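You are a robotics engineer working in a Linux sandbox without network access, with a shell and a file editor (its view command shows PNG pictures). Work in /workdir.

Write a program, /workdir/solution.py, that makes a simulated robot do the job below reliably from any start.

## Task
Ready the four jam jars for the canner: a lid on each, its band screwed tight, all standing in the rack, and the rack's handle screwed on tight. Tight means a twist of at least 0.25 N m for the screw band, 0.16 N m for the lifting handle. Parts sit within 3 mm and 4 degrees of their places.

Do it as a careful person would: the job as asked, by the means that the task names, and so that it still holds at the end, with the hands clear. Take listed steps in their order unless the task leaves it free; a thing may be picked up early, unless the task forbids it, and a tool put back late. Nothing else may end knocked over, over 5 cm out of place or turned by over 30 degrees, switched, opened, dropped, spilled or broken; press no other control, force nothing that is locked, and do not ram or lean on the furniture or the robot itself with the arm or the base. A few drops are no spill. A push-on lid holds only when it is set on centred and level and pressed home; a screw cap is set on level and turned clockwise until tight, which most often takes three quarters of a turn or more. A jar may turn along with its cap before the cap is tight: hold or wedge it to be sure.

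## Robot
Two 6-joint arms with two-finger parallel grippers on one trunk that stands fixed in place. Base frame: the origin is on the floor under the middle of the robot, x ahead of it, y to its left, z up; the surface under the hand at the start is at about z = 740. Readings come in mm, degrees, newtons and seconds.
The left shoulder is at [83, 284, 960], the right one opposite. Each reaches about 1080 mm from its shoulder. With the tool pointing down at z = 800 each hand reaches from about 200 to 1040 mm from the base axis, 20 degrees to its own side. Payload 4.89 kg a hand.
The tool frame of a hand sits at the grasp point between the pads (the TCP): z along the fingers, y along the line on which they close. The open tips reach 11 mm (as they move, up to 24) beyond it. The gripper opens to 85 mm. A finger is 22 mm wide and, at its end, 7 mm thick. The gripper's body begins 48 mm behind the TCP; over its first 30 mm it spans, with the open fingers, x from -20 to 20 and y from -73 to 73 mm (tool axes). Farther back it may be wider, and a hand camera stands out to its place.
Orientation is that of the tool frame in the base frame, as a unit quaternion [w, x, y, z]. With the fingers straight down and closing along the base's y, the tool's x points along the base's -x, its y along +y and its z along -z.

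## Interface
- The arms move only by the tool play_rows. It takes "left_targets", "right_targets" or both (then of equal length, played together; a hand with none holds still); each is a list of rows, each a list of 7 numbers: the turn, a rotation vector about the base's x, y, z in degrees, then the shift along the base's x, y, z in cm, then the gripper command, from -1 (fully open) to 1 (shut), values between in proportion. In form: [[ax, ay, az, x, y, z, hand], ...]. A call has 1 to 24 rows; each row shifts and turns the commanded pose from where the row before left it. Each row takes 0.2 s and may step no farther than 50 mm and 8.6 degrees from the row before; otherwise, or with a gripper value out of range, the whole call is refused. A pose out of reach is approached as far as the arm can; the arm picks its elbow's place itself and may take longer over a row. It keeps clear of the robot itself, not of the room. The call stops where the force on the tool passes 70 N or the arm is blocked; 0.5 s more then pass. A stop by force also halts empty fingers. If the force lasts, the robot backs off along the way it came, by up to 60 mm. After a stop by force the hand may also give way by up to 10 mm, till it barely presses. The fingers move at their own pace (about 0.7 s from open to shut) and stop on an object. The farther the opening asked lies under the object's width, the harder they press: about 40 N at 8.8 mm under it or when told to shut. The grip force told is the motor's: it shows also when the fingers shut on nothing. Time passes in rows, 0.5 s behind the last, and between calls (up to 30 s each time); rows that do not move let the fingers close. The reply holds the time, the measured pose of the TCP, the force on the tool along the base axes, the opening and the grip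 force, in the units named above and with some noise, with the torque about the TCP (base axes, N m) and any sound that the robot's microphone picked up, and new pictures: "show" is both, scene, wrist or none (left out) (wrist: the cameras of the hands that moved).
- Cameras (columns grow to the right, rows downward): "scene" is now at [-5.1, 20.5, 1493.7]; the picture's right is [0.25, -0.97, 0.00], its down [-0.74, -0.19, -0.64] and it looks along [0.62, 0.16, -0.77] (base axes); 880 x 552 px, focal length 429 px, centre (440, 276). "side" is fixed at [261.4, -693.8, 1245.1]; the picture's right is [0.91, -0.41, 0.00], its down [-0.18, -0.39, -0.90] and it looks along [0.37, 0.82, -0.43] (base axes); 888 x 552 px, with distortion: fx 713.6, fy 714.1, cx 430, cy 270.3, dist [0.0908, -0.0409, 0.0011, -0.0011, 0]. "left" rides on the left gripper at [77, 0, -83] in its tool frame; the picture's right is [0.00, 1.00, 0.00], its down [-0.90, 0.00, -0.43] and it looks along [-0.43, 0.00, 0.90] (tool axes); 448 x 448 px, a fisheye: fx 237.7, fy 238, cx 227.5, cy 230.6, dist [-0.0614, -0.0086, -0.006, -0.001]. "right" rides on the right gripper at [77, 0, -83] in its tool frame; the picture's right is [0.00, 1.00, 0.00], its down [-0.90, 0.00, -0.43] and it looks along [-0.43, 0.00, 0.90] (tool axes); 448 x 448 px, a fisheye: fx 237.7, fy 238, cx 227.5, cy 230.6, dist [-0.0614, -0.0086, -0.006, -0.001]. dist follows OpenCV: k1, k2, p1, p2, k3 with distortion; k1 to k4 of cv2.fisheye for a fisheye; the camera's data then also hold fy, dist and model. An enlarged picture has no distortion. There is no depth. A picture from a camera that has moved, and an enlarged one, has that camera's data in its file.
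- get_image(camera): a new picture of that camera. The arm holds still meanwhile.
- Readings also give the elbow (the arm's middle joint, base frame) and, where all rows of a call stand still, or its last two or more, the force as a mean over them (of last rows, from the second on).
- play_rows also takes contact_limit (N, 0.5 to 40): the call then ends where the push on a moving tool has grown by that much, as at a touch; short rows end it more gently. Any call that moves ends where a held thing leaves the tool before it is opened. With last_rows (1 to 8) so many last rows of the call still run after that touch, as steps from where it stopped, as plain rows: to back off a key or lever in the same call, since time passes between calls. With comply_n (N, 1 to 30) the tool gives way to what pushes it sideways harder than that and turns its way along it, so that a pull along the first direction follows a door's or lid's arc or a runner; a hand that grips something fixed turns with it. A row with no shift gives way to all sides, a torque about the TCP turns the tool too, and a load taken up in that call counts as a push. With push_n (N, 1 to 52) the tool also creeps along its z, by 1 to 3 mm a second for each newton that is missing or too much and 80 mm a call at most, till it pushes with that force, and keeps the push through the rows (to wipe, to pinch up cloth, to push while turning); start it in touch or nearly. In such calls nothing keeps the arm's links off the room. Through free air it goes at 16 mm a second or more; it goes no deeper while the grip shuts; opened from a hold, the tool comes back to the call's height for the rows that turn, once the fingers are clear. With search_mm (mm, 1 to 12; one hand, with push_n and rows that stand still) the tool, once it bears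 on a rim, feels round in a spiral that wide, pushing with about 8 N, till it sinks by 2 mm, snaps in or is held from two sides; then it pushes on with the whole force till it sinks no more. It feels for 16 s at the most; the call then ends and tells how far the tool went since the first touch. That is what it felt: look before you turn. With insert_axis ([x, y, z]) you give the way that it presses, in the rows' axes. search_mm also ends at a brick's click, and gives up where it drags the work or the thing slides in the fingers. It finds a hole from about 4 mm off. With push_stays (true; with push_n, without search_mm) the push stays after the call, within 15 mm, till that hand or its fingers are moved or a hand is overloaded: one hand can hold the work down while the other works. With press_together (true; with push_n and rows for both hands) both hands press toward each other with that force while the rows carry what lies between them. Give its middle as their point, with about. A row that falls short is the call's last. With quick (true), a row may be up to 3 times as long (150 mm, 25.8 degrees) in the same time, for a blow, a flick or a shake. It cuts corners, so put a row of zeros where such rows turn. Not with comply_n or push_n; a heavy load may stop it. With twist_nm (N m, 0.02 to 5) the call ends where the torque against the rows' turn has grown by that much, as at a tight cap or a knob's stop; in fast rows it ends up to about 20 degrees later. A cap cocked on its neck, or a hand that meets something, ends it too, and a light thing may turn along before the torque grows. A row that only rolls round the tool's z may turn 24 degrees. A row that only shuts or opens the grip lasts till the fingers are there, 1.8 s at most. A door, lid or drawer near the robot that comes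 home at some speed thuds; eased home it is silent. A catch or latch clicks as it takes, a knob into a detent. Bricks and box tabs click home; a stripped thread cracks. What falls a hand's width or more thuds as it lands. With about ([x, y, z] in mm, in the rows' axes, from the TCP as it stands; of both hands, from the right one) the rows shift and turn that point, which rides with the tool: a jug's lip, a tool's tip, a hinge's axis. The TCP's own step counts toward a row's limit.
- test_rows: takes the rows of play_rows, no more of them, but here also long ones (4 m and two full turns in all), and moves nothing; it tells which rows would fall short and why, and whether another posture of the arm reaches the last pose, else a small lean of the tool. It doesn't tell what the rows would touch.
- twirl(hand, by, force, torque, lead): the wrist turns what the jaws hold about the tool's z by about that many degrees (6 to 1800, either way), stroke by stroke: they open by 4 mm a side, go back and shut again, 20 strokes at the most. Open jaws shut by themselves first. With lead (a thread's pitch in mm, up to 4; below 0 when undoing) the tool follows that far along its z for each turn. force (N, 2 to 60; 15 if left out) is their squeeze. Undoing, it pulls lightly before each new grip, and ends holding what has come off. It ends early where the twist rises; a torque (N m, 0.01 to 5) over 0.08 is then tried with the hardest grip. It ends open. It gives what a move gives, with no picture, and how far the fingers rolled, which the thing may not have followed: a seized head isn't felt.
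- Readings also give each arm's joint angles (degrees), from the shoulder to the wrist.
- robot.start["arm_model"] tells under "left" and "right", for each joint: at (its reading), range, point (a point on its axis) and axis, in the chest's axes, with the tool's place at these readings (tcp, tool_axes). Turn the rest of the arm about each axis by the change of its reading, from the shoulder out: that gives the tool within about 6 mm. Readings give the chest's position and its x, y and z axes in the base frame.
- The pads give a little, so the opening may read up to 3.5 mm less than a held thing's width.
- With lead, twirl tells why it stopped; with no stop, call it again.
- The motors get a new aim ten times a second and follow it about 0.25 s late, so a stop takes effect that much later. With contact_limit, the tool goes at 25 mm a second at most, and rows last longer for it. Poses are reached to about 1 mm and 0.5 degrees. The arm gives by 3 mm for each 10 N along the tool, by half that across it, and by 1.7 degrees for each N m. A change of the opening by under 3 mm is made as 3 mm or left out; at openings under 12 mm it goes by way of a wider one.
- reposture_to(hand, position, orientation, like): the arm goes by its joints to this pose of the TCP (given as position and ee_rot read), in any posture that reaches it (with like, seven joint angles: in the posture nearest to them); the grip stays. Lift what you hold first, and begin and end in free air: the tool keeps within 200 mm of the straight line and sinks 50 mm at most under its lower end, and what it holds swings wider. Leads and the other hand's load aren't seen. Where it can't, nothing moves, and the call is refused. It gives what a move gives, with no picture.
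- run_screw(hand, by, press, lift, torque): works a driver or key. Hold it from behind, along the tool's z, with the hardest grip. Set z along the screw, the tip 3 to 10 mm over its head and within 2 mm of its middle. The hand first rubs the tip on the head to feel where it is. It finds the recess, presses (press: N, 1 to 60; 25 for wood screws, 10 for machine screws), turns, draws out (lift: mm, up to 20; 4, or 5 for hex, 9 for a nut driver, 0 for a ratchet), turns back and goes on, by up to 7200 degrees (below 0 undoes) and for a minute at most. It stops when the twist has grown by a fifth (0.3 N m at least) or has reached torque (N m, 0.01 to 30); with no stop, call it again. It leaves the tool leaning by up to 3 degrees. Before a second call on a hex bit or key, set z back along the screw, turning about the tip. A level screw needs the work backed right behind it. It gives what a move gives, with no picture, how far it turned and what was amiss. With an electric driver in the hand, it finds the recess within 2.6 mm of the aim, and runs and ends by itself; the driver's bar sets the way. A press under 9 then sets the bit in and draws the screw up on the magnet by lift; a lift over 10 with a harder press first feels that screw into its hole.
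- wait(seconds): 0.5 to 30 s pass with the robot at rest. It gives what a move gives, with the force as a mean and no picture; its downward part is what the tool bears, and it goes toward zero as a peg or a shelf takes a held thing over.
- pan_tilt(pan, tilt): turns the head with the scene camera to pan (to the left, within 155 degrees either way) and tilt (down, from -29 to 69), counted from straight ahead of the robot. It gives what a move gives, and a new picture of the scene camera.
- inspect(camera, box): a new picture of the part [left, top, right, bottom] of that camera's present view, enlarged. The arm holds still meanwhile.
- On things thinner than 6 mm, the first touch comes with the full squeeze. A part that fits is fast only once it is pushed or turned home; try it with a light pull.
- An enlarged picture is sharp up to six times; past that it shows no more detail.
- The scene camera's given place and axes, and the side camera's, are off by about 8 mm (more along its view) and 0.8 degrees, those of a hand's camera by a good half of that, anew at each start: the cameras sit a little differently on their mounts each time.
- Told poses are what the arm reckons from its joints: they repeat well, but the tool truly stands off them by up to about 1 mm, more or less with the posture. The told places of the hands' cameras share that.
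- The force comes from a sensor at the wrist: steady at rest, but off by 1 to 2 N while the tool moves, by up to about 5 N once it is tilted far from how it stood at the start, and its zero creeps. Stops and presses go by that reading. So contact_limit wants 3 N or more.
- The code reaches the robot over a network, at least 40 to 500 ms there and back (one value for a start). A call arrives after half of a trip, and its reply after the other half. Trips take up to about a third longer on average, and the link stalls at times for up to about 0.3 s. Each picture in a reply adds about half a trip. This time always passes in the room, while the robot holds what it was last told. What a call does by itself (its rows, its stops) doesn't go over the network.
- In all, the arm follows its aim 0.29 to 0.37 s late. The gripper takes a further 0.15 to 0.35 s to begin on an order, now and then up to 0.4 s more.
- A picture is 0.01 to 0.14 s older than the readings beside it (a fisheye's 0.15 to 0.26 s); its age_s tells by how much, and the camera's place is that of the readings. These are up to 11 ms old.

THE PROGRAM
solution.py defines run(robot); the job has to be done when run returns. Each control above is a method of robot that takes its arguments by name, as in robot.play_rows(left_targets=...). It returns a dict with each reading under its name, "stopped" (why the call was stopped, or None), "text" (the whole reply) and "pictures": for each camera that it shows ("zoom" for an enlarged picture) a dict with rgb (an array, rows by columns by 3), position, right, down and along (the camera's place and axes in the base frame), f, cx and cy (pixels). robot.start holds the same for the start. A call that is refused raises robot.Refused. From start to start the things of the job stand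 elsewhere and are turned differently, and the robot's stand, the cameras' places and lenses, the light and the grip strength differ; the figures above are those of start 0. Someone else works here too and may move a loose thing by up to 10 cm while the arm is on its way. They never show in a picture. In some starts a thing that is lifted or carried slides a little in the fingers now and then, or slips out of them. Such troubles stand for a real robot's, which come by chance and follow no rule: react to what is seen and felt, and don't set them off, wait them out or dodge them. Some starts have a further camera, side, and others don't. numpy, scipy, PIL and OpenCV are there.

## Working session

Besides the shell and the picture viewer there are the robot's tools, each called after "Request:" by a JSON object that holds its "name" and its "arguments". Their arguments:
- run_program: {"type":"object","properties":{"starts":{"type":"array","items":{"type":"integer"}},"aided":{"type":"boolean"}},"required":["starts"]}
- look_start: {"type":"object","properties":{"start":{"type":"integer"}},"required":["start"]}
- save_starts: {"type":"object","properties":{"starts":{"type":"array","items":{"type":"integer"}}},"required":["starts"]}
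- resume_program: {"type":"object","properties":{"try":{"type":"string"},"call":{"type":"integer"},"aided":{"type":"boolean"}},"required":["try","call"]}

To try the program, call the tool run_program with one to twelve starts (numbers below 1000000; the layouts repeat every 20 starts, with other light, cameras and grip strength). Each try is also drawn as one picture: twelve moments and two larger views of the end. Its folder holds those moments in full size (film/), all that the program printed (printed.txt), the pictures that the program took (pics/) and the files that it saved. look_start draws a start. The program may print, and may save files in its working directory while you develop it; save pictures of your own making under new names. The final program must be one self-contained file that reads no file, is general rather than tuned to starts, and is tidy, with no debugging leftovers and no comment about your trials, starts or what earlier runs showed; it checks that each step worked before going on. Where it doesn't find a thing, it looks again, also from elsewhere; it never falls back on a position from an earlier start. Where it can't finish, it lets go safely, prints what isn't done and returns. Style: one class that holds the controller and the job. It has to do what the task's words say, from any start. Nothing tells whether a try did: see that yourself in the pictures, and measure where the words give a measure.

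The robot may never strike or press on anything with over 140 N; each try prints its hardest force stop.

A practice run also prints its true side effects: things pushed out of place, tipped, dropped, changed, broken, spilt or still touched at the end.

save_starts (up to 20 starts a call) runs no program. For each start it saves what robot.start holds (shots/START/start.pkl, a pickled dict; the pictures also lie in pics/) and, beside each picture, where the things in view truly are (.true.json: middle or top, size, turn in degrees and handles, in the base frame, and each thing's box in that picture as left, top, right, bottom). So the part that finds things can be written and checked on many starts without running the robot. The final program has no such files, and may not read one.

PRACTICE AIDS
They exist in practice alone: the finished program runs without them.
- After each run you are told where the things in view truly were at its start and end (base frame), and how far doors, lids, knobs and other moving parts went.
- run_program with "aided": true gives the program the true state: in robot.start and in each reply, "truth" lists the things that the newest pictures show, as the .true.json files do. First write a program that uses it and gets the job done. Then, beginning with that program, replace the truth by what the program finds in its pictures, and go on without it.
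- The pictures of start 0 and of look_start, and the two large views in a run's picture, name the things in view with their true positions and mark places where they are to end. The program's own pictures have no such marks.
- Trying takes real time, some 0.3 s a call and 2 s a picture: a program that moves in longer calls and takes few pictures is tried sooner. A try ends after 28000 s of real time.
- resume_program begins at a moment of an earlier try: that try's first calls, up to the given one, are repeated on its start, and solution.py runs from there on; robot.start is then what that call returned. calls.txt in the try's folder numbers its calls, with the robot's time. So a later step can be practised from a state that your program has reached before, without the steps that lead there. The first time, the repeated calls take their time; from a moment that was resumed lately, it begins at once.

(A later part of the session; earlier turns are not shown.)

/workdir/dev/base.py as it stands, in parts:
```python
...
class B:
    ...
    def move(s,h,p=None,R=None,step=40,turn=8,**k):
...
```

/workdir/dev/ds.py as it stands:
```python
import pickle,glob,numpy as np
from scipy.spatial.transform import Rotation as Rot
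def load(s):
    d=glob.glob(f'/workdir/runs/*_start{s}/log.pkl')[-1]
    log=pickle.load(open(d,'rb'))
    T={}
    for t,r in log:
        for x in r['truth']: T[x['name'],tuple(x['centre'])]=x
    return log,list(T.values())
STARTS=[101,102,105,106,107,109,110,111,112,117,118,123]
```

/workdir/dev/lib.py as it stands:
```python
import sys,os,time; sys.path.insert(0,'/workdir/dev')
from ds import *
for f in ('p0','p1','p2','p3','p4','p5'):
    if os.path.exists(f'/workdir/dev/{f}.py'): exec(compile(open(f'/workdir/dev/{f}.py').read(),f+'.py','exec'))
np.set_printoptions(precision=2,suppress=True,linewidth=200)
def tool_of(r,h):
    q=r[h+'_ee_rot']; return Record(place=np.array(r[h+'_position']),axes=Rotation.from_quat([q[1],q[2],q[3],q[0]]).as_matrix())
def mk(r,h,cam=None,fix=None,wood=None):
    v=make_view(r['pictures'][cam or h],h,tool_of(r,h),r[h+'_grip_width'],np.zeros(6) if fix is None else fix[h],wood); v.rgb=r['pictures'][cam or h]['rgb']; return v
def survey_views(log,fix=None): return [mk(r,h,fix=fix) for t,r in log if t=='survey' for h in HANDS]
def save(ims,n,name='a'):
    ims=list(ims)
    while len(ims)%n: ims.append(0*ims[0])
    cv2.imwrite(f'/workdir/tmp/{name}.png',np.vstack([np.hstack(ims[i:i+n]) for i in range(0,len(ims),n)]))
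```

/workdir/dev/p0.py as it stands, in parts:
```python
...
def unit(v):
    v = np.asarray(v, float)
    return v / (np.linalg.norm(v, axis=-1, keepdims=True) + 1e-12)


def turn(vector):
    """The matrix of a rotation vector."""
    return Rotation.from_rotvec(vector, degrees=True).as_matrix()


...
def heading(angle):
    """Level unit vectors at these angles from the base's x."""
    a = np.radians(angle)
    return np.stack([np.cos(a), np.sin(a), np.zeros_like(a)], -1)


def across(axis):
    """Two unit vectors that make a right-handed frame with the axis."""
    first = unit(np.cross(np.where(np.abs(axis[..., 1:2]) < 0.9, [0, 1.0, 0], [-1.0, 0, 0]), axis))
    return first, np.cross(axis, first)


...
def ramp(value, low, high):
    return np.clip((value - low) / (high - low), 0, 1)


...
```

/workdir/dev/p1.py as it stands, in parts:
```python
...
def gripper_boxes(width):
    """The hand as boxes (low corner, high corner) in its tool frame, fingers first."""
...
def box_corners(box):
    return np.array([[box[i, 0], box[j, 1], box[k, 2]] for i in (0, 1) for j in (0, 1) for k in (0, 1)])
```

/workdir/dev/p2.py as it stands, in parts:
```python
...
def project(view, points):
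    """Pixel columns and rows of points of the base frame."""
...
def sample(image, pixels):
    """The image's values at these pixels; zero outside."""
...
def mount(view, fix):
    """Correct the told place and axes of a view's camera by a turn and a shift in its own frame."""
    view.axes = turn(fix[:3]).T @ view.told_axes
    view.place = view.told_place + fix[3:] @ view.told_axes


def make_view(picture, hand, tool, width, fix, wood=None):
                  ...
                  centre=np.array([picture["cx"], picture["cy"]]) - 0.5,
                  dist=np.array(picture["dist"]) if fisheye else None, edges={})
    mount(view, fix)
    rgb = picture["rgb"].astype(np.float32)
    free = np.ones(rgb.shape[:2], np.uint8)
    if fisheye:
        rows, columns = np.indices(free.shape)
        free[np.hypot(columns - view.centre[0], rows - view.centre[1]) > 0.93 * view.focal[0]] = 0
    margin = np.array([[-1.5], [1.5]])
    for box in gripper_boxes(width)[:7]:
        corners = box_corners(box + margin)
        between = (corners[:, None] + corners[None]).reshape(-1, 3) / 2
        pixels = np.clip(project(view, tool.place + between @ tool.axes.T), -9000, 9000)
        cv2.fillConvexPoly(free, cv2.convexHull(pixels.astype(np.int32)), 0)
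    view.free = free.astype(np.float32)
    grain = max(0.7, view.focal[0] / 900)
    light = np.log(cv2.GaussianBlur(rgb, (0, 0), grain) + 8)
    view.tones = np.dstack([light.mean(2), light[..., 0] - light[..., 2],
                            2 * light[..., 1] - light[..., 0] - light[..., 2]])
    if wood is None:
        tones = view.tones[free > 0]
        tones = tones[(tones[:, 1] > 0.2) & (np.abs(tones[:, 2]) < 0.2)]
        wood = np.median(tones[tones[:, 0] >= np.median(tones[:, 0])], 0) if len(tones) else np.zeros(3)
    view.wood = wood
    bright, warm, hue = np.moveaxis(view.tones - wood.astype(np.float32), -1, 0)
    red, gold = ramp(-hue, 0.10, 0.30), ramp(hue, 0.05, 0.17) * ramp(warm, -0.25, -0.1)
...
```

View /workdir/tmp/a.png

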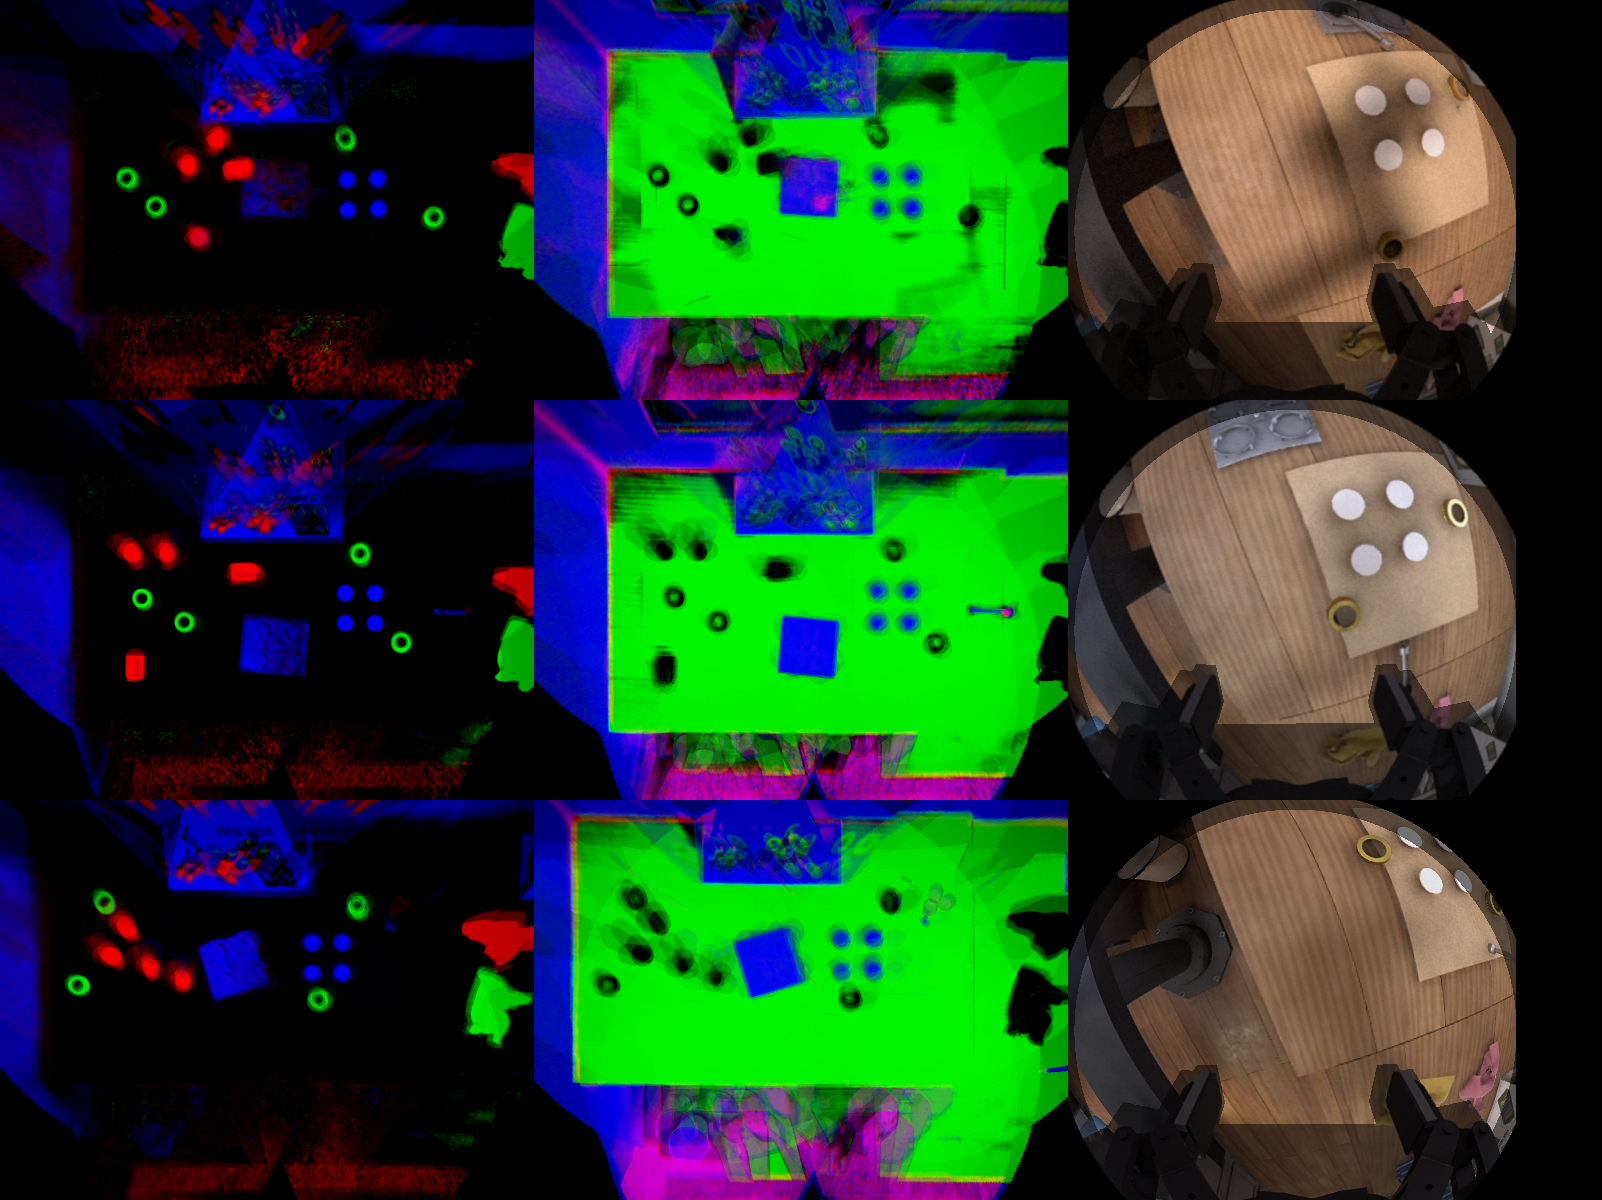

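```bash
cd /workdir && python - <<'E'
s=open('dev/p2.py').read()
s=s.replace('''    margin = np.array([[-1.5], [1.5]])
    for box in gripper_boxes(width)[:7]:
        corners = box_corners(box + margin)
        between = (corners[:, None] + corners[None]).reshape(-1, 3) / 2
        pixels = np.clip(project(view, tool.place + between @ tool.axes.T), -9000, 9000)
        cv2.fillConvexPoly(free, cv2.convexHull(pixels.astype(np.int32)), 0)
''','''    for box in gripper_boxes(width)[:7] + np.array([[-1.5], [1.5]]):
        cuts = np.linspace(box[0, 1], box[1, 1], 2 + int((box[1, 1] - box[0, 1]) // 20))
        for box[0, 1], box[1, 1] in zip(cuts, cuts[1:]):
            pixels = np.clip(project(view, tool.place + box_corners(box) @ tool.axes.T), -9000, 9000)
            cv2.fillConvexPoly(free, cv2.convexHull(pixels.astype(np.int32)), 0)
''')
s=s.replace('''    light = np.log(cv2.GaussianBlur(rgb, (0, 0), grain) + 8)
''','''    view.smooth = cv2.GaussianBlur(rgb, (0, 0), grain)
    light = np.log(view.smooth + 8)
''')
open('dev/p2.py','w').write(s)
E
cat > dev/p3.py <<'E'

# ---------------------------------------------------------------- the shapes of the things

# Round things about their middle: solid cylinders (radius, from, to) along the axis, and the
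# circles (radius, height, way their outside faces along the axis, weight) that show as edges.
SHAPES = {
    "jar": Record(colour="red", solids=[(28, -41, 26), (25, 26, 41)],
                  circles=[(28, -41, -1, 1), (28, 26, 1, 1), (25, 41, 1, 1)]),
    "lid": Record(colour="white", solids=[(24.5, 0, 5)], circles=[(24.5, 5, 1, 1), (24.5, 0, -1, 1)]),
    "band": Record(colour="gold", solids=[(28.5, -9, 9)],
                   circles=[(28.5, 9, 1, 1), (28.5, -9, -1, 1), (20, 9, 0, 1)]),
    "handle": Record(colour="grey", solids=[(16, 43.5, 61.5), (5.5, -50, 43.5), (12, -61.5, -50)],
                     circles=[(16, 61.5, 1, 1), (16, 43.5, -1, 1), (12, -50, 1, 1), (12, -61.5, -1, 1)]),
    "rack": Record(colour="grey"),
}
RACK_HALF, RACK_PLATE, RING_OFFSET, RING_RADIUS, RING_TOP = 85.0, 8.0, 45.0, 32.0, 33.0


def round_outline(shape, centres, axes, eye):
    """Edge points of round things seen from the eye: places, tangents, outward normals, lengths."""
    towards = eye - centres
    eye_height = np.sum(towards * axes, -1, keepdims=True)
    radial = towards - eye_height * axes
    eye_radius = np.linalg.norm(radial, axis=-1, keepdims=True) + 1e-6
    first = unit(radial + 1e-6 * across(axes)[0])
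    frame = np.stack([first, np.cross(axes, first), axes], 1)
    parts = []
    for radius, height, facing, weight in shape.circles:
        count = int(radius * 0.6) + 9
        phi = (np.arange(count) + 0.5) * 2 * np.pi / count + 0 * eye_radius
        cos, sin, one = np.cos(phi), np.sin(phi), np.ones_like(phi)
        outward = (cos, sin, facing * one) if facing else (-cos, -sin, 0 * one)
        parts.append((radius * cos, radius * sin, height * one, -sin, cos, 0 * one, *outward,
                      weight * 2 * np.pi * radius / count * one))
    for radius, low, high in shape.solids:
        count = int((high - low) / 8) + 1
        height = low + (np.arange(count) + 0.5) * (high - low) / count + 0 * eye_radius
        one = np.ones_like(height)
        cos = np.minimum(radius / eye_radius, 1) * one
        for sin in (np.sqrt(1 - cos ** 2), -np.sqrt(1 - cos ** 2)):
            parts.append((radius * cos, radius * sin, height, 0 * one, 0 * one, one, cos, sin, 0 * one,
                          (high - low) / count * (cos < 1)))
    table = np.concatenate([np.stack(part, -1) for part in parts], 1)
    x, y, z, length = table[..., 0], table[..., 1], table[..., 2], table[..., 9]
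    dx, dy, dz = eye_radius - x, -y, eye_height - z + 1e-9
    nearest = -(x * dx + y * dy) / (dx * dx + dy * dy + 1e-9)
    for radius, low, high in shape.solids:
        a, b = (low + 0.05 - z) / dz, (high - 0.05 - z) / dz
        enter, leave = np.maximum(np.minimum(a, b), 0), np.maximum(a, b)
        t = np.clip(nearest, enter, leave)
        length = length * ~((leave > enter) & (np.hypot(x + t * dx, y + t * dy) < radius - 0.02))
    return centres[:, None] + table[..., :3] @ frame, table[..., 3:6] @ frame, table[..., 6:9] @ frame, length


def rack_outline(centres, axes, eye):
    """The same for the rack's plate; its centre lies on the table and its axis along a side."""
    rows = []
    for quarter in range(4):
        out, along = heading(90 * quarter), heading(90 * quarter + 90)
        for step in np.linspace(-78, 78, 16):
            rows.append([*(RACK_HALF * out + step * along), *along, *out])
    table = np.array(rows)
    frame = np.stack([axes, np.cross(UP, axes), UP + 0 * axes], 1)
    points, tangents, normals = (table[:, i:i + 3] @ frame for i in (0, 3, 6))
    points = points + centres[:, None]
    far_side = np.sum(normals * (eye - points), -1) < 0
    return points + RACK_PLATE * far_side[..., None] * UP, tangents, normals, np.full(far_side.shape, 10.0)


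def outline(kind, centres, axes, view):
    """A thing's edges in a picture: pixels, outward normals there, their lengths, and the places."""
    if kind == "rack":
        points, tangents, normals, length = rack_outline(centres, axes, view.place)
    else:
        points, tangents, normals, length = round_outline(SHAPES[kind], centres, axes, view.place)
    pixels = project(view, points)
    step = project(view, points + tangents) - pixels
    sight = unit(points - view.place)
    side = np.cross(tangents, sight)
    sign = np.sign(np.sum(side * normals, -1))[..., None]
    outward = unit(np.stack([step[..., 1], -step[..., 0]], -1)) * sign
    return pixels, outward, length * np.linalg.norm(side, axis=-1), points


# ---------------------------------------------------------------- fitting shapes to pictures

SLIDE = np.eye(6)[:2]
SHIFT = np.eye(6)[:3]
SLIDE_AND_TURN = np.eye(6)[[0, 1, 5]] * [1, 1, 1, 1, 1, 0.6]


def any_way(thing):
    """The five ways in which a round thing can move, as rows of a shift and a turn."""
    lever = 2.0 if thing.kind != "handle" else 1.0
    return np.vstack([SHIFT, np.hstack([np.zeros((2, 3)), lever * np.array(across(thing.axis))])])


def moved(thing, ways, amounts):
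    """Centres and axes of the thing after these amounts of each way to move."""
    motion = np.atleast_2d(amounts) @ ways
    return thing.centre + motion[:, :3], unit(thing.axis + np.cross(np.radians(motion[:, 3:]), thing.axis))


def pose(kind, centre, axis=UP, score=0.0):
    return Record(kind=kind, centre=np.array(centre, float), axis=unit(axis), score=score)


def pixels_per_mm(view, point):
    return view.focal[0] / np.linalg.norm(point - view.place)


def edge_image(view, colour, blur):
    """Per pixel: the doubled angle of any edge, and the way in which the colour fades."""
    blur = 2 ** (round(2 * np.log2(max(blur, 0.7))) / 2)
    if (colour, blur) not in view.edges:
        inner = cv2.erode(view.free, np.ones((5, 5)))
        tones = cv2.GaussianBlur(view.tones, (0, 0), max(0.3, 0.3 * blur))
        gx, gy = (cv2.Sobel(tones, -1, *d) / 8 for d in ((1, 0), (0, 1)))
        floor = (0.035 / max(1, 0.4 * blur)) ** 2
        norm = inner / ((gx * gx + gy * gy).sum(2) + floor)
        paint = cv2.GaussianBlur(view.colours[colour], (0, 0), 0.7)
        planes = [(gx * gx - gy * gy).sum(2) * norm, 2 * (gx * gy).sum(2) * norm]
        planes += [-cv2.Sobel(paint, -1, *d) / 8 * inner * 2.5 * np.hypot(blur, 1) for d in ((1, 0), (0, 1))]
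        view.edges[colour, blur] = cv2.GaussianBlur(np.dstack(planes).astype(np.float32), (0, 0), blur)
    return view.edges[colour, blur]


def likeness(kind, centres, axes, views, blur):
    """How well each pose matches the edges and the colour in the views, at a blur given in mm."""
    total = 0.0
    for view in views:
        pixels, outward, length, _ = outline(kind, centres, axes, view)
        found = sample(edge_image(view, SHAPES[kind].colour, blur * pixels_per_mm(view, centres[0])), pixels)
        nx, ny = outward[..., 0], outward[..., 1]
        edge = (nx * nx - ny * ny) * found[..., 0] + 2 * nx * ny * found[..., 1]
        paint = nx * found[..., 2] + ny * found[..., 3]
        total = total + np.sum(length * (edge + paint), 1) / np.sqrt(length.sum(1) * 300)
    return total / len(views)


def search(thing, views, ways, spread, finest=0.8):
    """The best pose near a guess, by drawing poses from an ever narrower cloud."""
    random = np.random.default_rng(0)
    count = 40 + 24 * len(ways)
    while True:
        blur = max(0.45 * spread, finest)
        amounts = random.normal(0, spread, (count, len(ways)))
        amounts[0] = 0
        scores = likeness(thing.kind, *moved(thing, ways, amounts), views, blur)
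        best = np.argsort(-scores)[:count // 16]
        (centre,), (axis,) = moved(thing, ways, np.average(amounts[best], 0, np.arange(len(best), 0, -1) ** 2))
        thing = pose(thing.kind, centre, axis, scores[best[0]])
        spread *= 0.72
        if spread < finest:
            return thing


def snap(thing, views, ways, reaches=(2.5, 1.5, 1.0)):
    """Polish a pose: pull each point of the outline onto the sharpest edge within reach."""
    for reach in reaches:
        slopes, gaps, weights, seen = [], [], [], 1e-9
        centres, axes = moved(thing, ways, np.vstack([np.zeros(len(ways)), 0.1 * np.eye(len(ways))]))
        for view in views:
            pixels, outward, length, _ = outline(thing.kind, centres, axes, view)
            scale = pixels_per_mm(view, thing.centre)
            use = (length[0] > 0) & (sample(view.free, pixels[0]) > 0.99)
            if not use.any():
                continue
            normal, start = outward[0, use], pixels[0, use]
            offsets = np.linspace(-1, 1, 21) * max(reach * scale, 1.5) * 1.3
            sideways = normal[:, ::-1] * [1, -1] * max(1.0, scale)
            line = start[:, None] + offsets[:, None] * normal[:, None]
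            strip = sum(sample(view.smooth, line + k * sideways[:, None]) for k in (-1, 0, 1)) / 3
            change = np.linalg.norm(np.gradient(strip, offsets, axis=1), axis=-1)
            change *= (sample(view.free, line) > 0.99) / (strip.mean((1, 2))[:, None] + 30)
            peak = 1 + np.argmax((change * np.exp(-0.5 * np.linspace(-1.2, 1.2, 21) ** 2))[:, 1:-1], 1)
            before, at, after = (change[np.arange(len(peak)), peak + k] for k in (-1, 0, 1))
            bend = np.minimum(before - 2 * at + after, -1e-9)
            gap = offsets[peak] + np.clip((before - after) / (2 * bend), -1.5, 1.5) * (offsets[1] - offsets[0])
            sharp = at - np.percentile(change, 25, axis=1)
            slopes.append(np.einsum("kpi,pi->pk", pixels[1:, use] - start, normal) * 10 / scale)
            gaps.append(gap / scale)
            weights.append(length[0, use] * ramp(sharp, 0.012, 0.06) * min(scale, 3))
            seen += length[0, use].sum() * min(scale, 3)
        if not slopes:
            return pose(thing.kind, thing.centre, thing.axis)
        slope, gap, weight = np.concatenate(slopes), np.concatenate(gaps), np.concatenate(weights)
        amounts = np.zeros(len(ways))
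        for _ in range(6):
            trust = weight / (1 + ((gap - slope @ amounts) / (0.4 * reach)) ** 2)
            amounts = np.linalg.solve((slope.T * trust) @ slope + 0.5 * np.eye(len(ways)), slope.T @ (trust * gap))
        (centre,), (axis,) = moved(thing, ways, amounts)
        thing = pose(thing.kind, centre, axis, trust.sum() / seen)
    return thing


def sees(view, point, radius):
    """The share of a level disc about the point that the view shows."""
    return sample(view.free, project(view, point + radius * heading(np.arange(0, 360, 30)))).mean()


def calibrate(views, lids):
    """The turn and shift of a hand camera on its mount with which its views agree on the lids."""
    sightings = []
    for index, lid in enumerate(lids):
        for view in views:
            if sees(view, lid.centre, 32) > 0.99 and np.linalg.norm(lid.centre - view.place) < 450:
                found = snap(search(lid, [view], SLIDE, 5), [view], SLIDE)
                if found.score > 0.35:
                    sightings.append((view, index, project(view, found.centre)))

    def errors(x):
        places = np.array([lid.centre for lid in lids]) + x[6:].reshape(-1, 2) @ np.eye(3)[:2]
        for view in views:
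            mount(view, x[:6])
        misses = [(project(view, places[index]) - pixel) / pixels_per_mm(view, places[index]) / 0.3
                  for view, index, pixel in sightings]
        return np.concatenate([*misses, x[:3] / 0.4, x[3:6] / 3, x[6:] / 20])

    result = least_squares(errors, np.zeros(6 + 2 * len(lids)), loss="soft_l1", f_scale=1.5)
    errors(result.x)
    return result.x[:6], len(sightings), result

E
cat >> dev/lib.py <<'E'
KIND={'jam jar':'jar','jar lid':'lid','screw band':'band','lifting handle':'handle','canning rack':'rack'}
def draw(v,th,k=1,col=(0,255,0),im=None):
    if im is None: im=cv2.resize(v.rgb[:,:,::-1],None,fx=k,fy=k,interpolation=cv2.INTER_CUBIC)
    px,o,l,_=outline(th.kind,th.centre[None],th.axis[None],v)
    for u,n,w in zip(px[0],o[0],l[0]):
        if w>0:
            u=(u+.5)*k-.5; t=n[::-1]*[1,-1]*2.5
            cv2.line(im,tuple(((u-t)*16).astype(int)),tuple(((u+t)*16).astype(int)),col,1,cv2.LINE_AA,4)
    return im
E
cat > dev/c4.py <<'E'
exec(open('/workdir/dev/lib.py').read())
FIX={}
for s in STARTS:
    log,T=load(s); lids=[pose('lid',t['centre']) for t in T if t['name']=='jar lid']; FIX[s]={}
    for h in HANDS:
        t0=time.time()
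        V=[mk(r,h) for t,r in log if t=='survey' or (t=='calib' and r['hand']==h)]
        fix,n,res=calibrate(V,lids); FIX[s][h]=fix
        e=res.fun[:2*n]*.3
        print(s,h,fix,n,'rms %.2f max %.2f'%(np.sqrt((e**2).mean()),abs(e).max()),'lids',res.x[6:].reshape(-1,2).mean(0),'%.1fs'%(time.time()-t0))
pickle.dump(FIX,open('/workdir/tmp/fix.pkl','wb'))
E
python dev/c4.py
```

```text
101 left [ 0.   -0.    0.    0.19 -0.01  0.11] 6 rms 0.17 max 0.37 lids [1.45 1.73] 0.8s
101 right [ 0.13  0.52 -0.19 -2.04  5.21 -6.11] 14 rms 0.50 max 1.32 lids [-0.21 -1.01] 1.4s
102 left [-0.64 -0.13 -0.14  3.31 -6.47  0.46] 10 rms 0.41 max 1.19 lids [-1.18  0.37] 0.7s
102 right [-0.02  0.04  0.18  2.76 -2.64 -6.61] 22 rms 0.41 max 1.14 lids [ 2.65 -0.33] 1.5s
105 left [-0.23 -0.11 -0.06  0.17 -1.86  0.08] 7 rms 0.25 max 0.66 lids [ 0.53 -1.  ] 0.7s
105 right [ 0.11  0.24  0.1  -1.37 -1.79 -3.42] 36 rms 0.37 max 0.95 lids [-0.34  0.54] 1.6s
106 left [ 0.15  0.14  0.03  1.13 -2.28  0.09] 12 rms 0.13 max 0.23 lids [ 1.03 -1.83] 0.7s
106 right [-0.17 -0.1  -0.02 -4.49  1.01  7.1 ] 21 rms 0.24 max 0.67 lids [-0.55  0.66] 1.2s
107 left [ 0.    0.01  0.01  0.15  0.07 -0.1 ] 1 rms 0.00 max 0.00 lids [0.79 1.57] 0.6s
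107 right [ 0.02  0.85 -0.11  0.2   0.29  2.3 ] 34 rms 0.24 max 0.63 lids [ 1.71 -1.32] 1.6s
109 left [-0.6   0.08 -0.05  4.67  1.03  0.36] 10 rms 0.16 max 0.34 lids [-0.03 -0.65] 0.7s
109 right [-0.27 -0.18 -0.12 -3.65 -2.46 -0.19] 29 rms 0.24 max 0.85 lids [-1.79  0.2 ] 1.4s/workdir/dev/c4.py:10: RuntimeWarning: Mean of empty slice.
  print(s,h,fix,n,'rms %.2f max %.2f'%(np.sqrt((e**2).mean()),abs(e).max()),'lids',res.x[6:].reshape(-1,2).mean(0),'%.1fs'%(time.time()-t0))
numpy/_core/_methods.py:144: RuntimeWarning: invalid value encountered in scalar divide
  ret = ret.dtype.type(ret / rcount)
Traceback (most recent call last):
  File "/workdir/dev/c4.py", line 10, in <module>
    print(s,h,fix,n,'rms %.2f max %.2f'%(np.sqrt((e**2).mean()),abs(e).max()),'lids',res.x[6:].reshape(-1,2).mean(0),'%.1fs'%(time.time()-t0))
                                                                ~~~~~~~~~~^^
ValueError: zero-size array to reduction operation maximum which has no identity
```

```bash
cd /workdir && cat > dev/c5.py <<'E'
exec(open('/workdir/dev/lib.py').read())
ims=[]
for s in (101,107,110):
    log,T=load(s); lids=[pose('lid',t['centre']) for t in T if t['name']=='jar lid']
    for t,r in log:
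        if t=='calib':
            v=mk(r,r['hand']); im=None
            o=[]
            for l in lids:
                a=search(l,[v],SLIDE,5); b=snap(a,[v],SLIDE); im=draw(v,b,2,im=im); o.append('%.2f %.2f %.2f %s'%(sees(v,l.centre,32),a.score,b.score,b.centre[:2]-l.centre[:2]))
            print(s,o); ims.append(cv2.resize(im[:700],None,fx=.6,fy=.6,interpolation=cv2.INTER_AREA))
px,o,l,_=outline('lid',lids[0].centre[None],UP[None],v); print(np.sum((px[0]-px[0].mean(0))*o[0],1))
save(ims[::2],3)
E
python dev/c5.py
```

```text
101 ['1.00 1.29 0.38 [2.86 3.77]', '0.36 0.31 0.36 [2.54 1.2 ]', '1.00 1.35 0.53 [3.36 3.89]', '0.07 0.10 0.35 [ 6.55 20.29]']
101 ['1.00 1.29 0.42 [2.93 3.23]', '0.35 0.28 0.39 [1.99 0.28]', '1.00 1.35 0.52 [3.06 3.74]', '0.05 0.09 0.34 [ 6.77 20.36]']
101 ['1.00 1.29 0.35 [2.47 2.69]', '0.34 0.29 0.49 [ 1.96 -0.12]', '1.00 1.35 0.47 [3.15 3.67]', '0.08 0.09 0.44 [ 5.59 19.27]']
101 ['1.00 1.09 0.40 [0.03 2.71]', '1.00 1.18 0.29 [-3.23  7.13]', '1.00 1.22 0.31 [-3.67  2.61]', '0.67 0.82 0.34 [-3.25  6.63]']
101 ['1.00 1.18 0.32 [-4.02 -2.04]', '1.00 1.25 0.29 [-4.99 -0.42]', '1.00 1.29 0.26 [-7.78 -4.57]', '0.75 0.99 0.37 [-8.51  0.31]']
101 ['1.00 1.06 0.33 [ 2.81 -3.16]', '1.00 1.15 0.41 [ 0.8  -1.85]', '1.00 1.14 0.35 [ 0.02 -4.17]', '1.00 1.16 0.40 [-0.01 -2.88]']
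107 ['1.00 1.29 0.32 [5.21 6.56]', '0.58 0.67 0.29 [4.96 4.67]', '1.00 1.32 0.40 [3.27 6.65]', '0.00 0.07 0.15 [-4.27 23.81]']
107 ['1.00 1.29 0.24 [4.65 7.37]', '0.58 0.66 0.31 [6.06 7.5 ]', '1.00 1.31 0.28 [2.46 7.06]', '0.00 0.05 0.20 [-0.68 24.74]']
107 ['1.00 1.29 0.30 [4.56 7.06]', '0.58 0.64 0.30 [5.3  5.18]', '1.00 1.32 0.34 [2.92 6.63]', '0.00 0.05 0.21 [-6.27 22.88]']
107 ['1.00 1.20 0.52 [-2.08 -0.11]', '1.00 1.41 0.55 [-2.6  -1.28]', '1.00 0.86 0.57 [-1.39 -1.32]', '0.67 0.39 0.48 [-0.13 -2.92]']
107 ['1.00 1.37 0.67 [ 2.34 -4.65]', '1.00 1.51 0.65 [ 1.98 -5.72]', '1.00 0.91 0.51 [ 3.24 -6.18]', '0.75 0.60 0.42 [ 3.79 -8.16]']
107 ['1.00 1.24 0.55 [4.41 0.99]', '1.00 1.48 0.72 [ 3.93 -0.28]', '1.00 0.96 0.72 [ 5.55 -0.35]', '1.00 1.00 0.66 [ 5.1  -1.44]']
110 ['0.75 0.82 0.41 [ 3.4  -6.48]', '0.00 0.00 0.00 [0.34 0.74]', '0.15 0.01 0.15 [-13.25   2.78]', '0.00 0.00 0.00 [0.34 0.74]']
110 ['0.75 0.80 0.35 [ 3.15 -6.18]', '0.00 0.00 0.00 [0.34 0.74]', '0.12 0.01 0.30 [-11.51   4.2 ]', '0.00 0.00 0.00 [0.34 0.74]']
110 ['0.75 0.84 0.40 [ 2.95 -6.65]', '0.00 0.00 0.00 [0.34 0.74]', '0.12 0.01 0.23 [-19.71  -0.24]', '0.00 0.00 0.00 [0.34 0.74]']
110 ['1.00 1.48 0.49 [-5.32  3.23]', '1.00 1.37 0.52 [-6.11  3.45]', '1.00 1.50 0.62 [-4.22  3.04]', '0.67 0.85 0.52 [-4.77  3.09]']
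110 ['1.00 1.53 0.62 [-0.41 -3.83]', '1.00 1.48 0.63 [-0.64 -4.4 ]', '1.00 1.40 0.46 [ 0.26 -4.21]', '0.75 1.17 0.45 [-0.39 -4.69]']
110 ['1.00 1.53 0.66 [4.74 3.26]', '1.00 1.48 0.72 [4.07 2.34]', '1.00 1.54 0.70 [5.61 2.95]', '1.00 1.52 0.68 [5.36 1.69]']
[23.58 23.85 24.32 24.9  25.43 25.79 25.89 25.76 25.5  25.21 25.   24.93 25.   25.21 25.5  25.76 25.89 25.79 25.43 24.9  24.32 23.85 23.58 24.83 24.97 25.19 25.39 25.46 25.32 24.94 24.39 23.78 23.26
 22.9  22.77 22.9  23.26 23.78 24.39 24.94 25.32 25.46 25.39 25.18 24.97 24.83 25.46 25.46]
```

View /workdir/tmp/a.png

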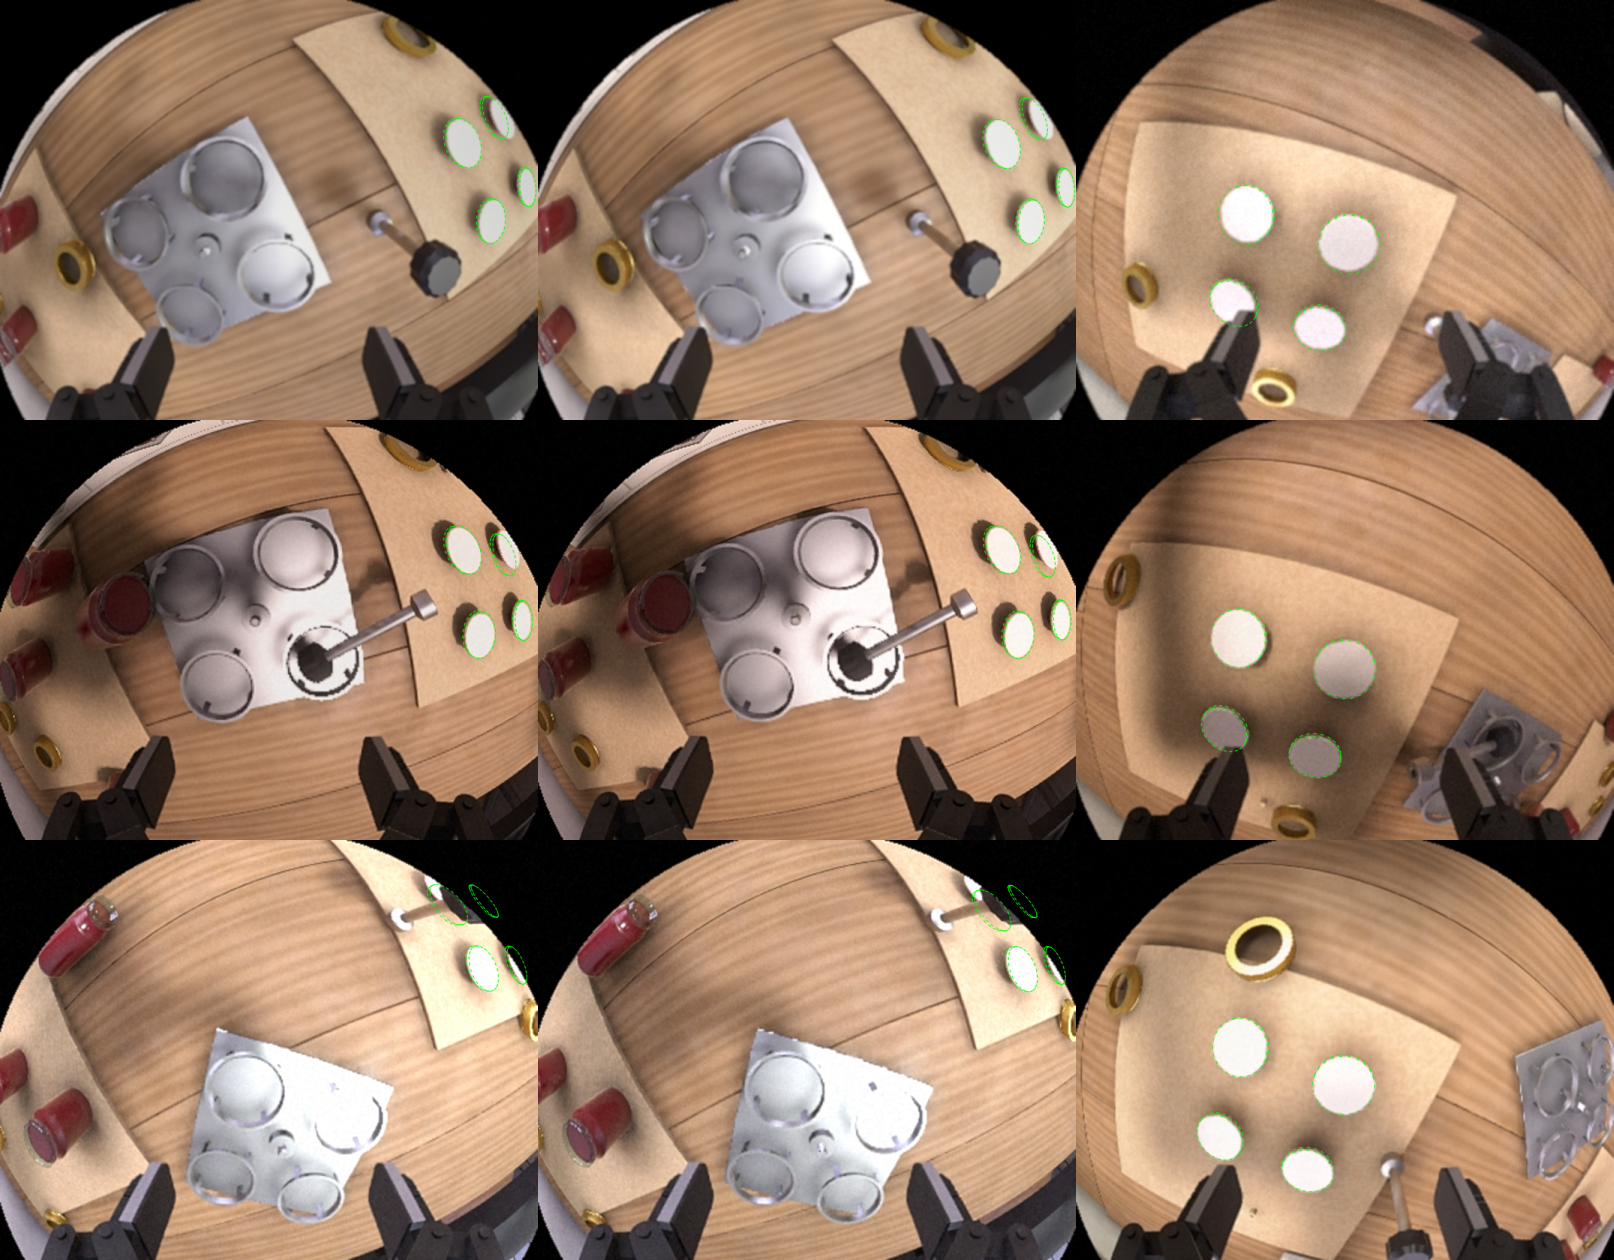

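```bash
cd /workdir && head -c 600 runs/010_start101/printed.txt; tail -n 32 runs/010_start101/calls.txt | cut -c1-260 | head -12; grep -h -o "stopped.*" runs/010_start1*/calls.txt | cut -c1-150| sort | uniq -c; python - <<'E'
exec(open('/workdir/dev/lib.py').read())
for s in (101,110):
    log,T=load(s)
    for t,r in log:
        if t!='survey': print(s,t,r['hand'],r[r['hand']+'_position'],r['left_joint angles'] if r['hand']=='left' else '',r['thing']['centre'],r['stopped'])
E
cat > dev/c6.py <<'E'
exec(open('/workdir/dev/lib.py').read())
ims=[]
for s in (101,107,110):
    log,T=load(s); lids=[pose('lid',t['centre']) for t in T if t['name']=='jar lid']
    for t,r in log:
        if t=='calib' and r['hand']=='right':
            v=mk(r,r['hand']); z=mk(r,r['hand'],'zoom',wood=v.wood); l=pose('lid',r['thing']['centre'])
            b=snap(search(l,[z],SHIFT,5),[z],SHIFT); c=snap(search(l,[v],SHIFT,5),[v],SHIFT); print(b.centre-l.centre,b.score,c.centre-b.centre,c.score)
            ims.append(draw(z,b))
save(ims[:8],4)
E
python dev/c6.py
```

```text
27 53.0 s play_rows
28 54.2 s play_rows
29 54.5 s inspect
30 58.6 s play_rows
31 59.7 s play_rows
32 60.0 s inspect
33 61.3 s play_rows
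34 62.4 s play_rows
35 62.7 s inspect
36 63.9 s play_rows
37 65.0 s play_rows
38 65.3 s inspect
101 look left [549.2, 106.4, 915.0] [19.3, 18.1, 0.0, 103.8, 122.0, 89.9, -3.5] [550.0, 107.0, 756.0] None
101 look left [621.4, 440.5, 914.7] [-15.9, 15.8, 0.0, 106.9, 122.8, 90.1, 26.8] [622.0, 441.0, 790.0] None
101 look left [438.6, 434.5, 915.0] [-22.8, -9.2, 0.0, 133.8, 124.6, 90.2, -36.1] [439.0, 435.0, 786.0] None
101 look left [629.1, 542.1, 914.9] [-25.5, 18.2, 0.0, 103.6, 121.9, 89.7, 26.9] [630.0, 542.0, 790.0] None
101 look left [717.0, 291.6, 914.9] [-0.5, 28.9, 0.0, 87.7, 116.7, 90.0, -15.5] [718.0, 292.0, 790.0] None
101 look left [618.2, 253.0, 915.0] [3.3, 18.3, 0.0, 103.4, 121.7, 89.9, -9.6] [619.0, 253.0, 758.0] None
101 look left [706.5, 530.0, 915.1] [-21.4, 27.1, 0.0, 90.5, 117.9, 90.0, 20.2] [707.0, 530.0, 758.0] None
101 calib left [528.2, 57.1, 904.6] [24.6, 20.3, 0.0, 102.5, 122.7, 89.7, 175.3] [444.0, -165.0, 766.0] None
101 calib left [527.9, 58.1, 904.4] [24.5, 20.2, 0.0, 102.6, 122.7, 89.7, 175.2] [444.0, -165.0, 766.0] None
101 calib left [529.1, 58.1, 904.5] [24.4, 20.3, 0.0, 102.5, 122.7, 89.7, 175.1] [444.0, -165.0, 766.0] None
101 look right [655.7, -170.7, 915.1]  [656.0, -170.0, 758.0] None
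101 look right [592.6, -376.5, 915.4]  [593.0, -376.0, 758.0] None
101 look right [492.8, -39.6, 960.3]  [493.0, -40.0, 801.0] None
101 calib right [443.5, -165.4, 900.0]  [444.0, -165.0, 766.0] None
101 calib right [443.6, -165.3, 899.7]  [444.0, -165.0, 766.0] None
101 calib right [443.7, -165.8, 899.5]  [444.0, -165.0, 766.0] None
110 look left [440.3, 124.9, 914.9] [21.5, 5.6, 0.0, 119.6, 125.2, 89.8, -6.4] [441.0, 125.0, 756.0] None
110 look left [572.1, 314.9, 914.8] [-3.2, 11.1, 0.0, 113.0, 123.9, 90.1, 25.6] [572.0, 315.0, 790.0] None
110 look left [725.8, 558.3, 914.6] [-23.0, 30.2, 0.0, 85.7, 115.9, 90.1, -27.2] [726.0, 558.0, 790.0] None
110 look left [676.1, 387.4, 915.0] [-9.5, 22.4, 0.0, 97.6, 120.2, 90.0, 27.6] [676.0, 387.0, 790.0] None
110 look left [729.7, 203.5, 914.8] [6.9, 33.2, 0.0, 80.7, 113.7, 89.8, -15.3] [730.0, 203.0, 768.0] None
110 look left [647.4, 570.1, 914.8] [-27.1, 21.2, 0.0, 99.4, 120.6, 90.0, -9.4] [648.0, 569.0, 758.0] None
110 look left [452.6, 554.9, 914.3] [-37.9, -3.5, 0.0, 129.0, 125.4, 89.9, 12.8] [453.0, 554.0, 757.0] None
110 calib left [504.2, 104.2, 904.3] [21.1, 14.6, 0.0, 110.4, 125.0, 89.8, 175.4] [532.0, -135.0, 766.0] None
110 calib left [504.0, 105.3, 904.4] [21.0, 14.5, 0.0, 110.5, 125.0, 89.8, 175.3] [532.0, -135.0, 766.0] None
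110 calib left [504.8, 106.1, 904.3] [20.9, 14.5, 0.0, 110.5, 125.0, 89.8, 175.2] [532.0, -135.0, 766.0] None
110 look right [513.0, -396.4, 915.4]  [514.0, -396.0, 758.0] None
110 look right [449.7, -242.0, 915.4]  [450.0, -241.0, 756.0] None
110 look right [592.5, -61.1, 960.1]  [593.0, -60.0, 810.0] None
110 calib right [531.6, -135.6, 900.7]  [532.0, -135.0, 766.0] None
110 calib right [531.7, -136.6, 900.3]  [532.0, -135.0, 766.0] None
110 calib right [531.8, -136.1, 900.3]  [532.0, -135.0, 766.0] None
[ -0.28   0.48 -12.65] 0.7561614426140731 [ 0.14 -0.85 -1.88] 0.6532890496275133
[ -0.89  -0.86 -12.97] 0.7350829651856643 [ 0.22 -0.37 -1.11] 0.6550530254347277
[  0.51  -1.05 -13.29] 0.7079413765532916 [ 0.28  0.11 -1.44] 0.6799684093047413
[-1.82 -0.47 -0.42] 0.7241936703542623 [-0.39 -0.83 -3.41] 0.6527735856227356
[ 2.43 -4.31 -0.84] 0.7192879155272921 [ 0.36 -0.18 -0.68] 0.6964356698477423
[ 4.13  1.09 -1.06] 0.6888425853136578 [-0.11  0.5  -1.93] 0.5867877750758387
[-5.3   3.26 -0.68] 0.7393633244250991 [-0.03 -1.15 -3.13] 0.5764309225854295
[-0.13 -3.33 -0.57] 0.7324795543961787 [ 0.45 -0.21 -1.83] 0.7148328175622167
[ 4.41  3.28 -0.31] 0.7285265268880705 [ 0.06  0.44 -1.46] 0.6988912028628192
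```

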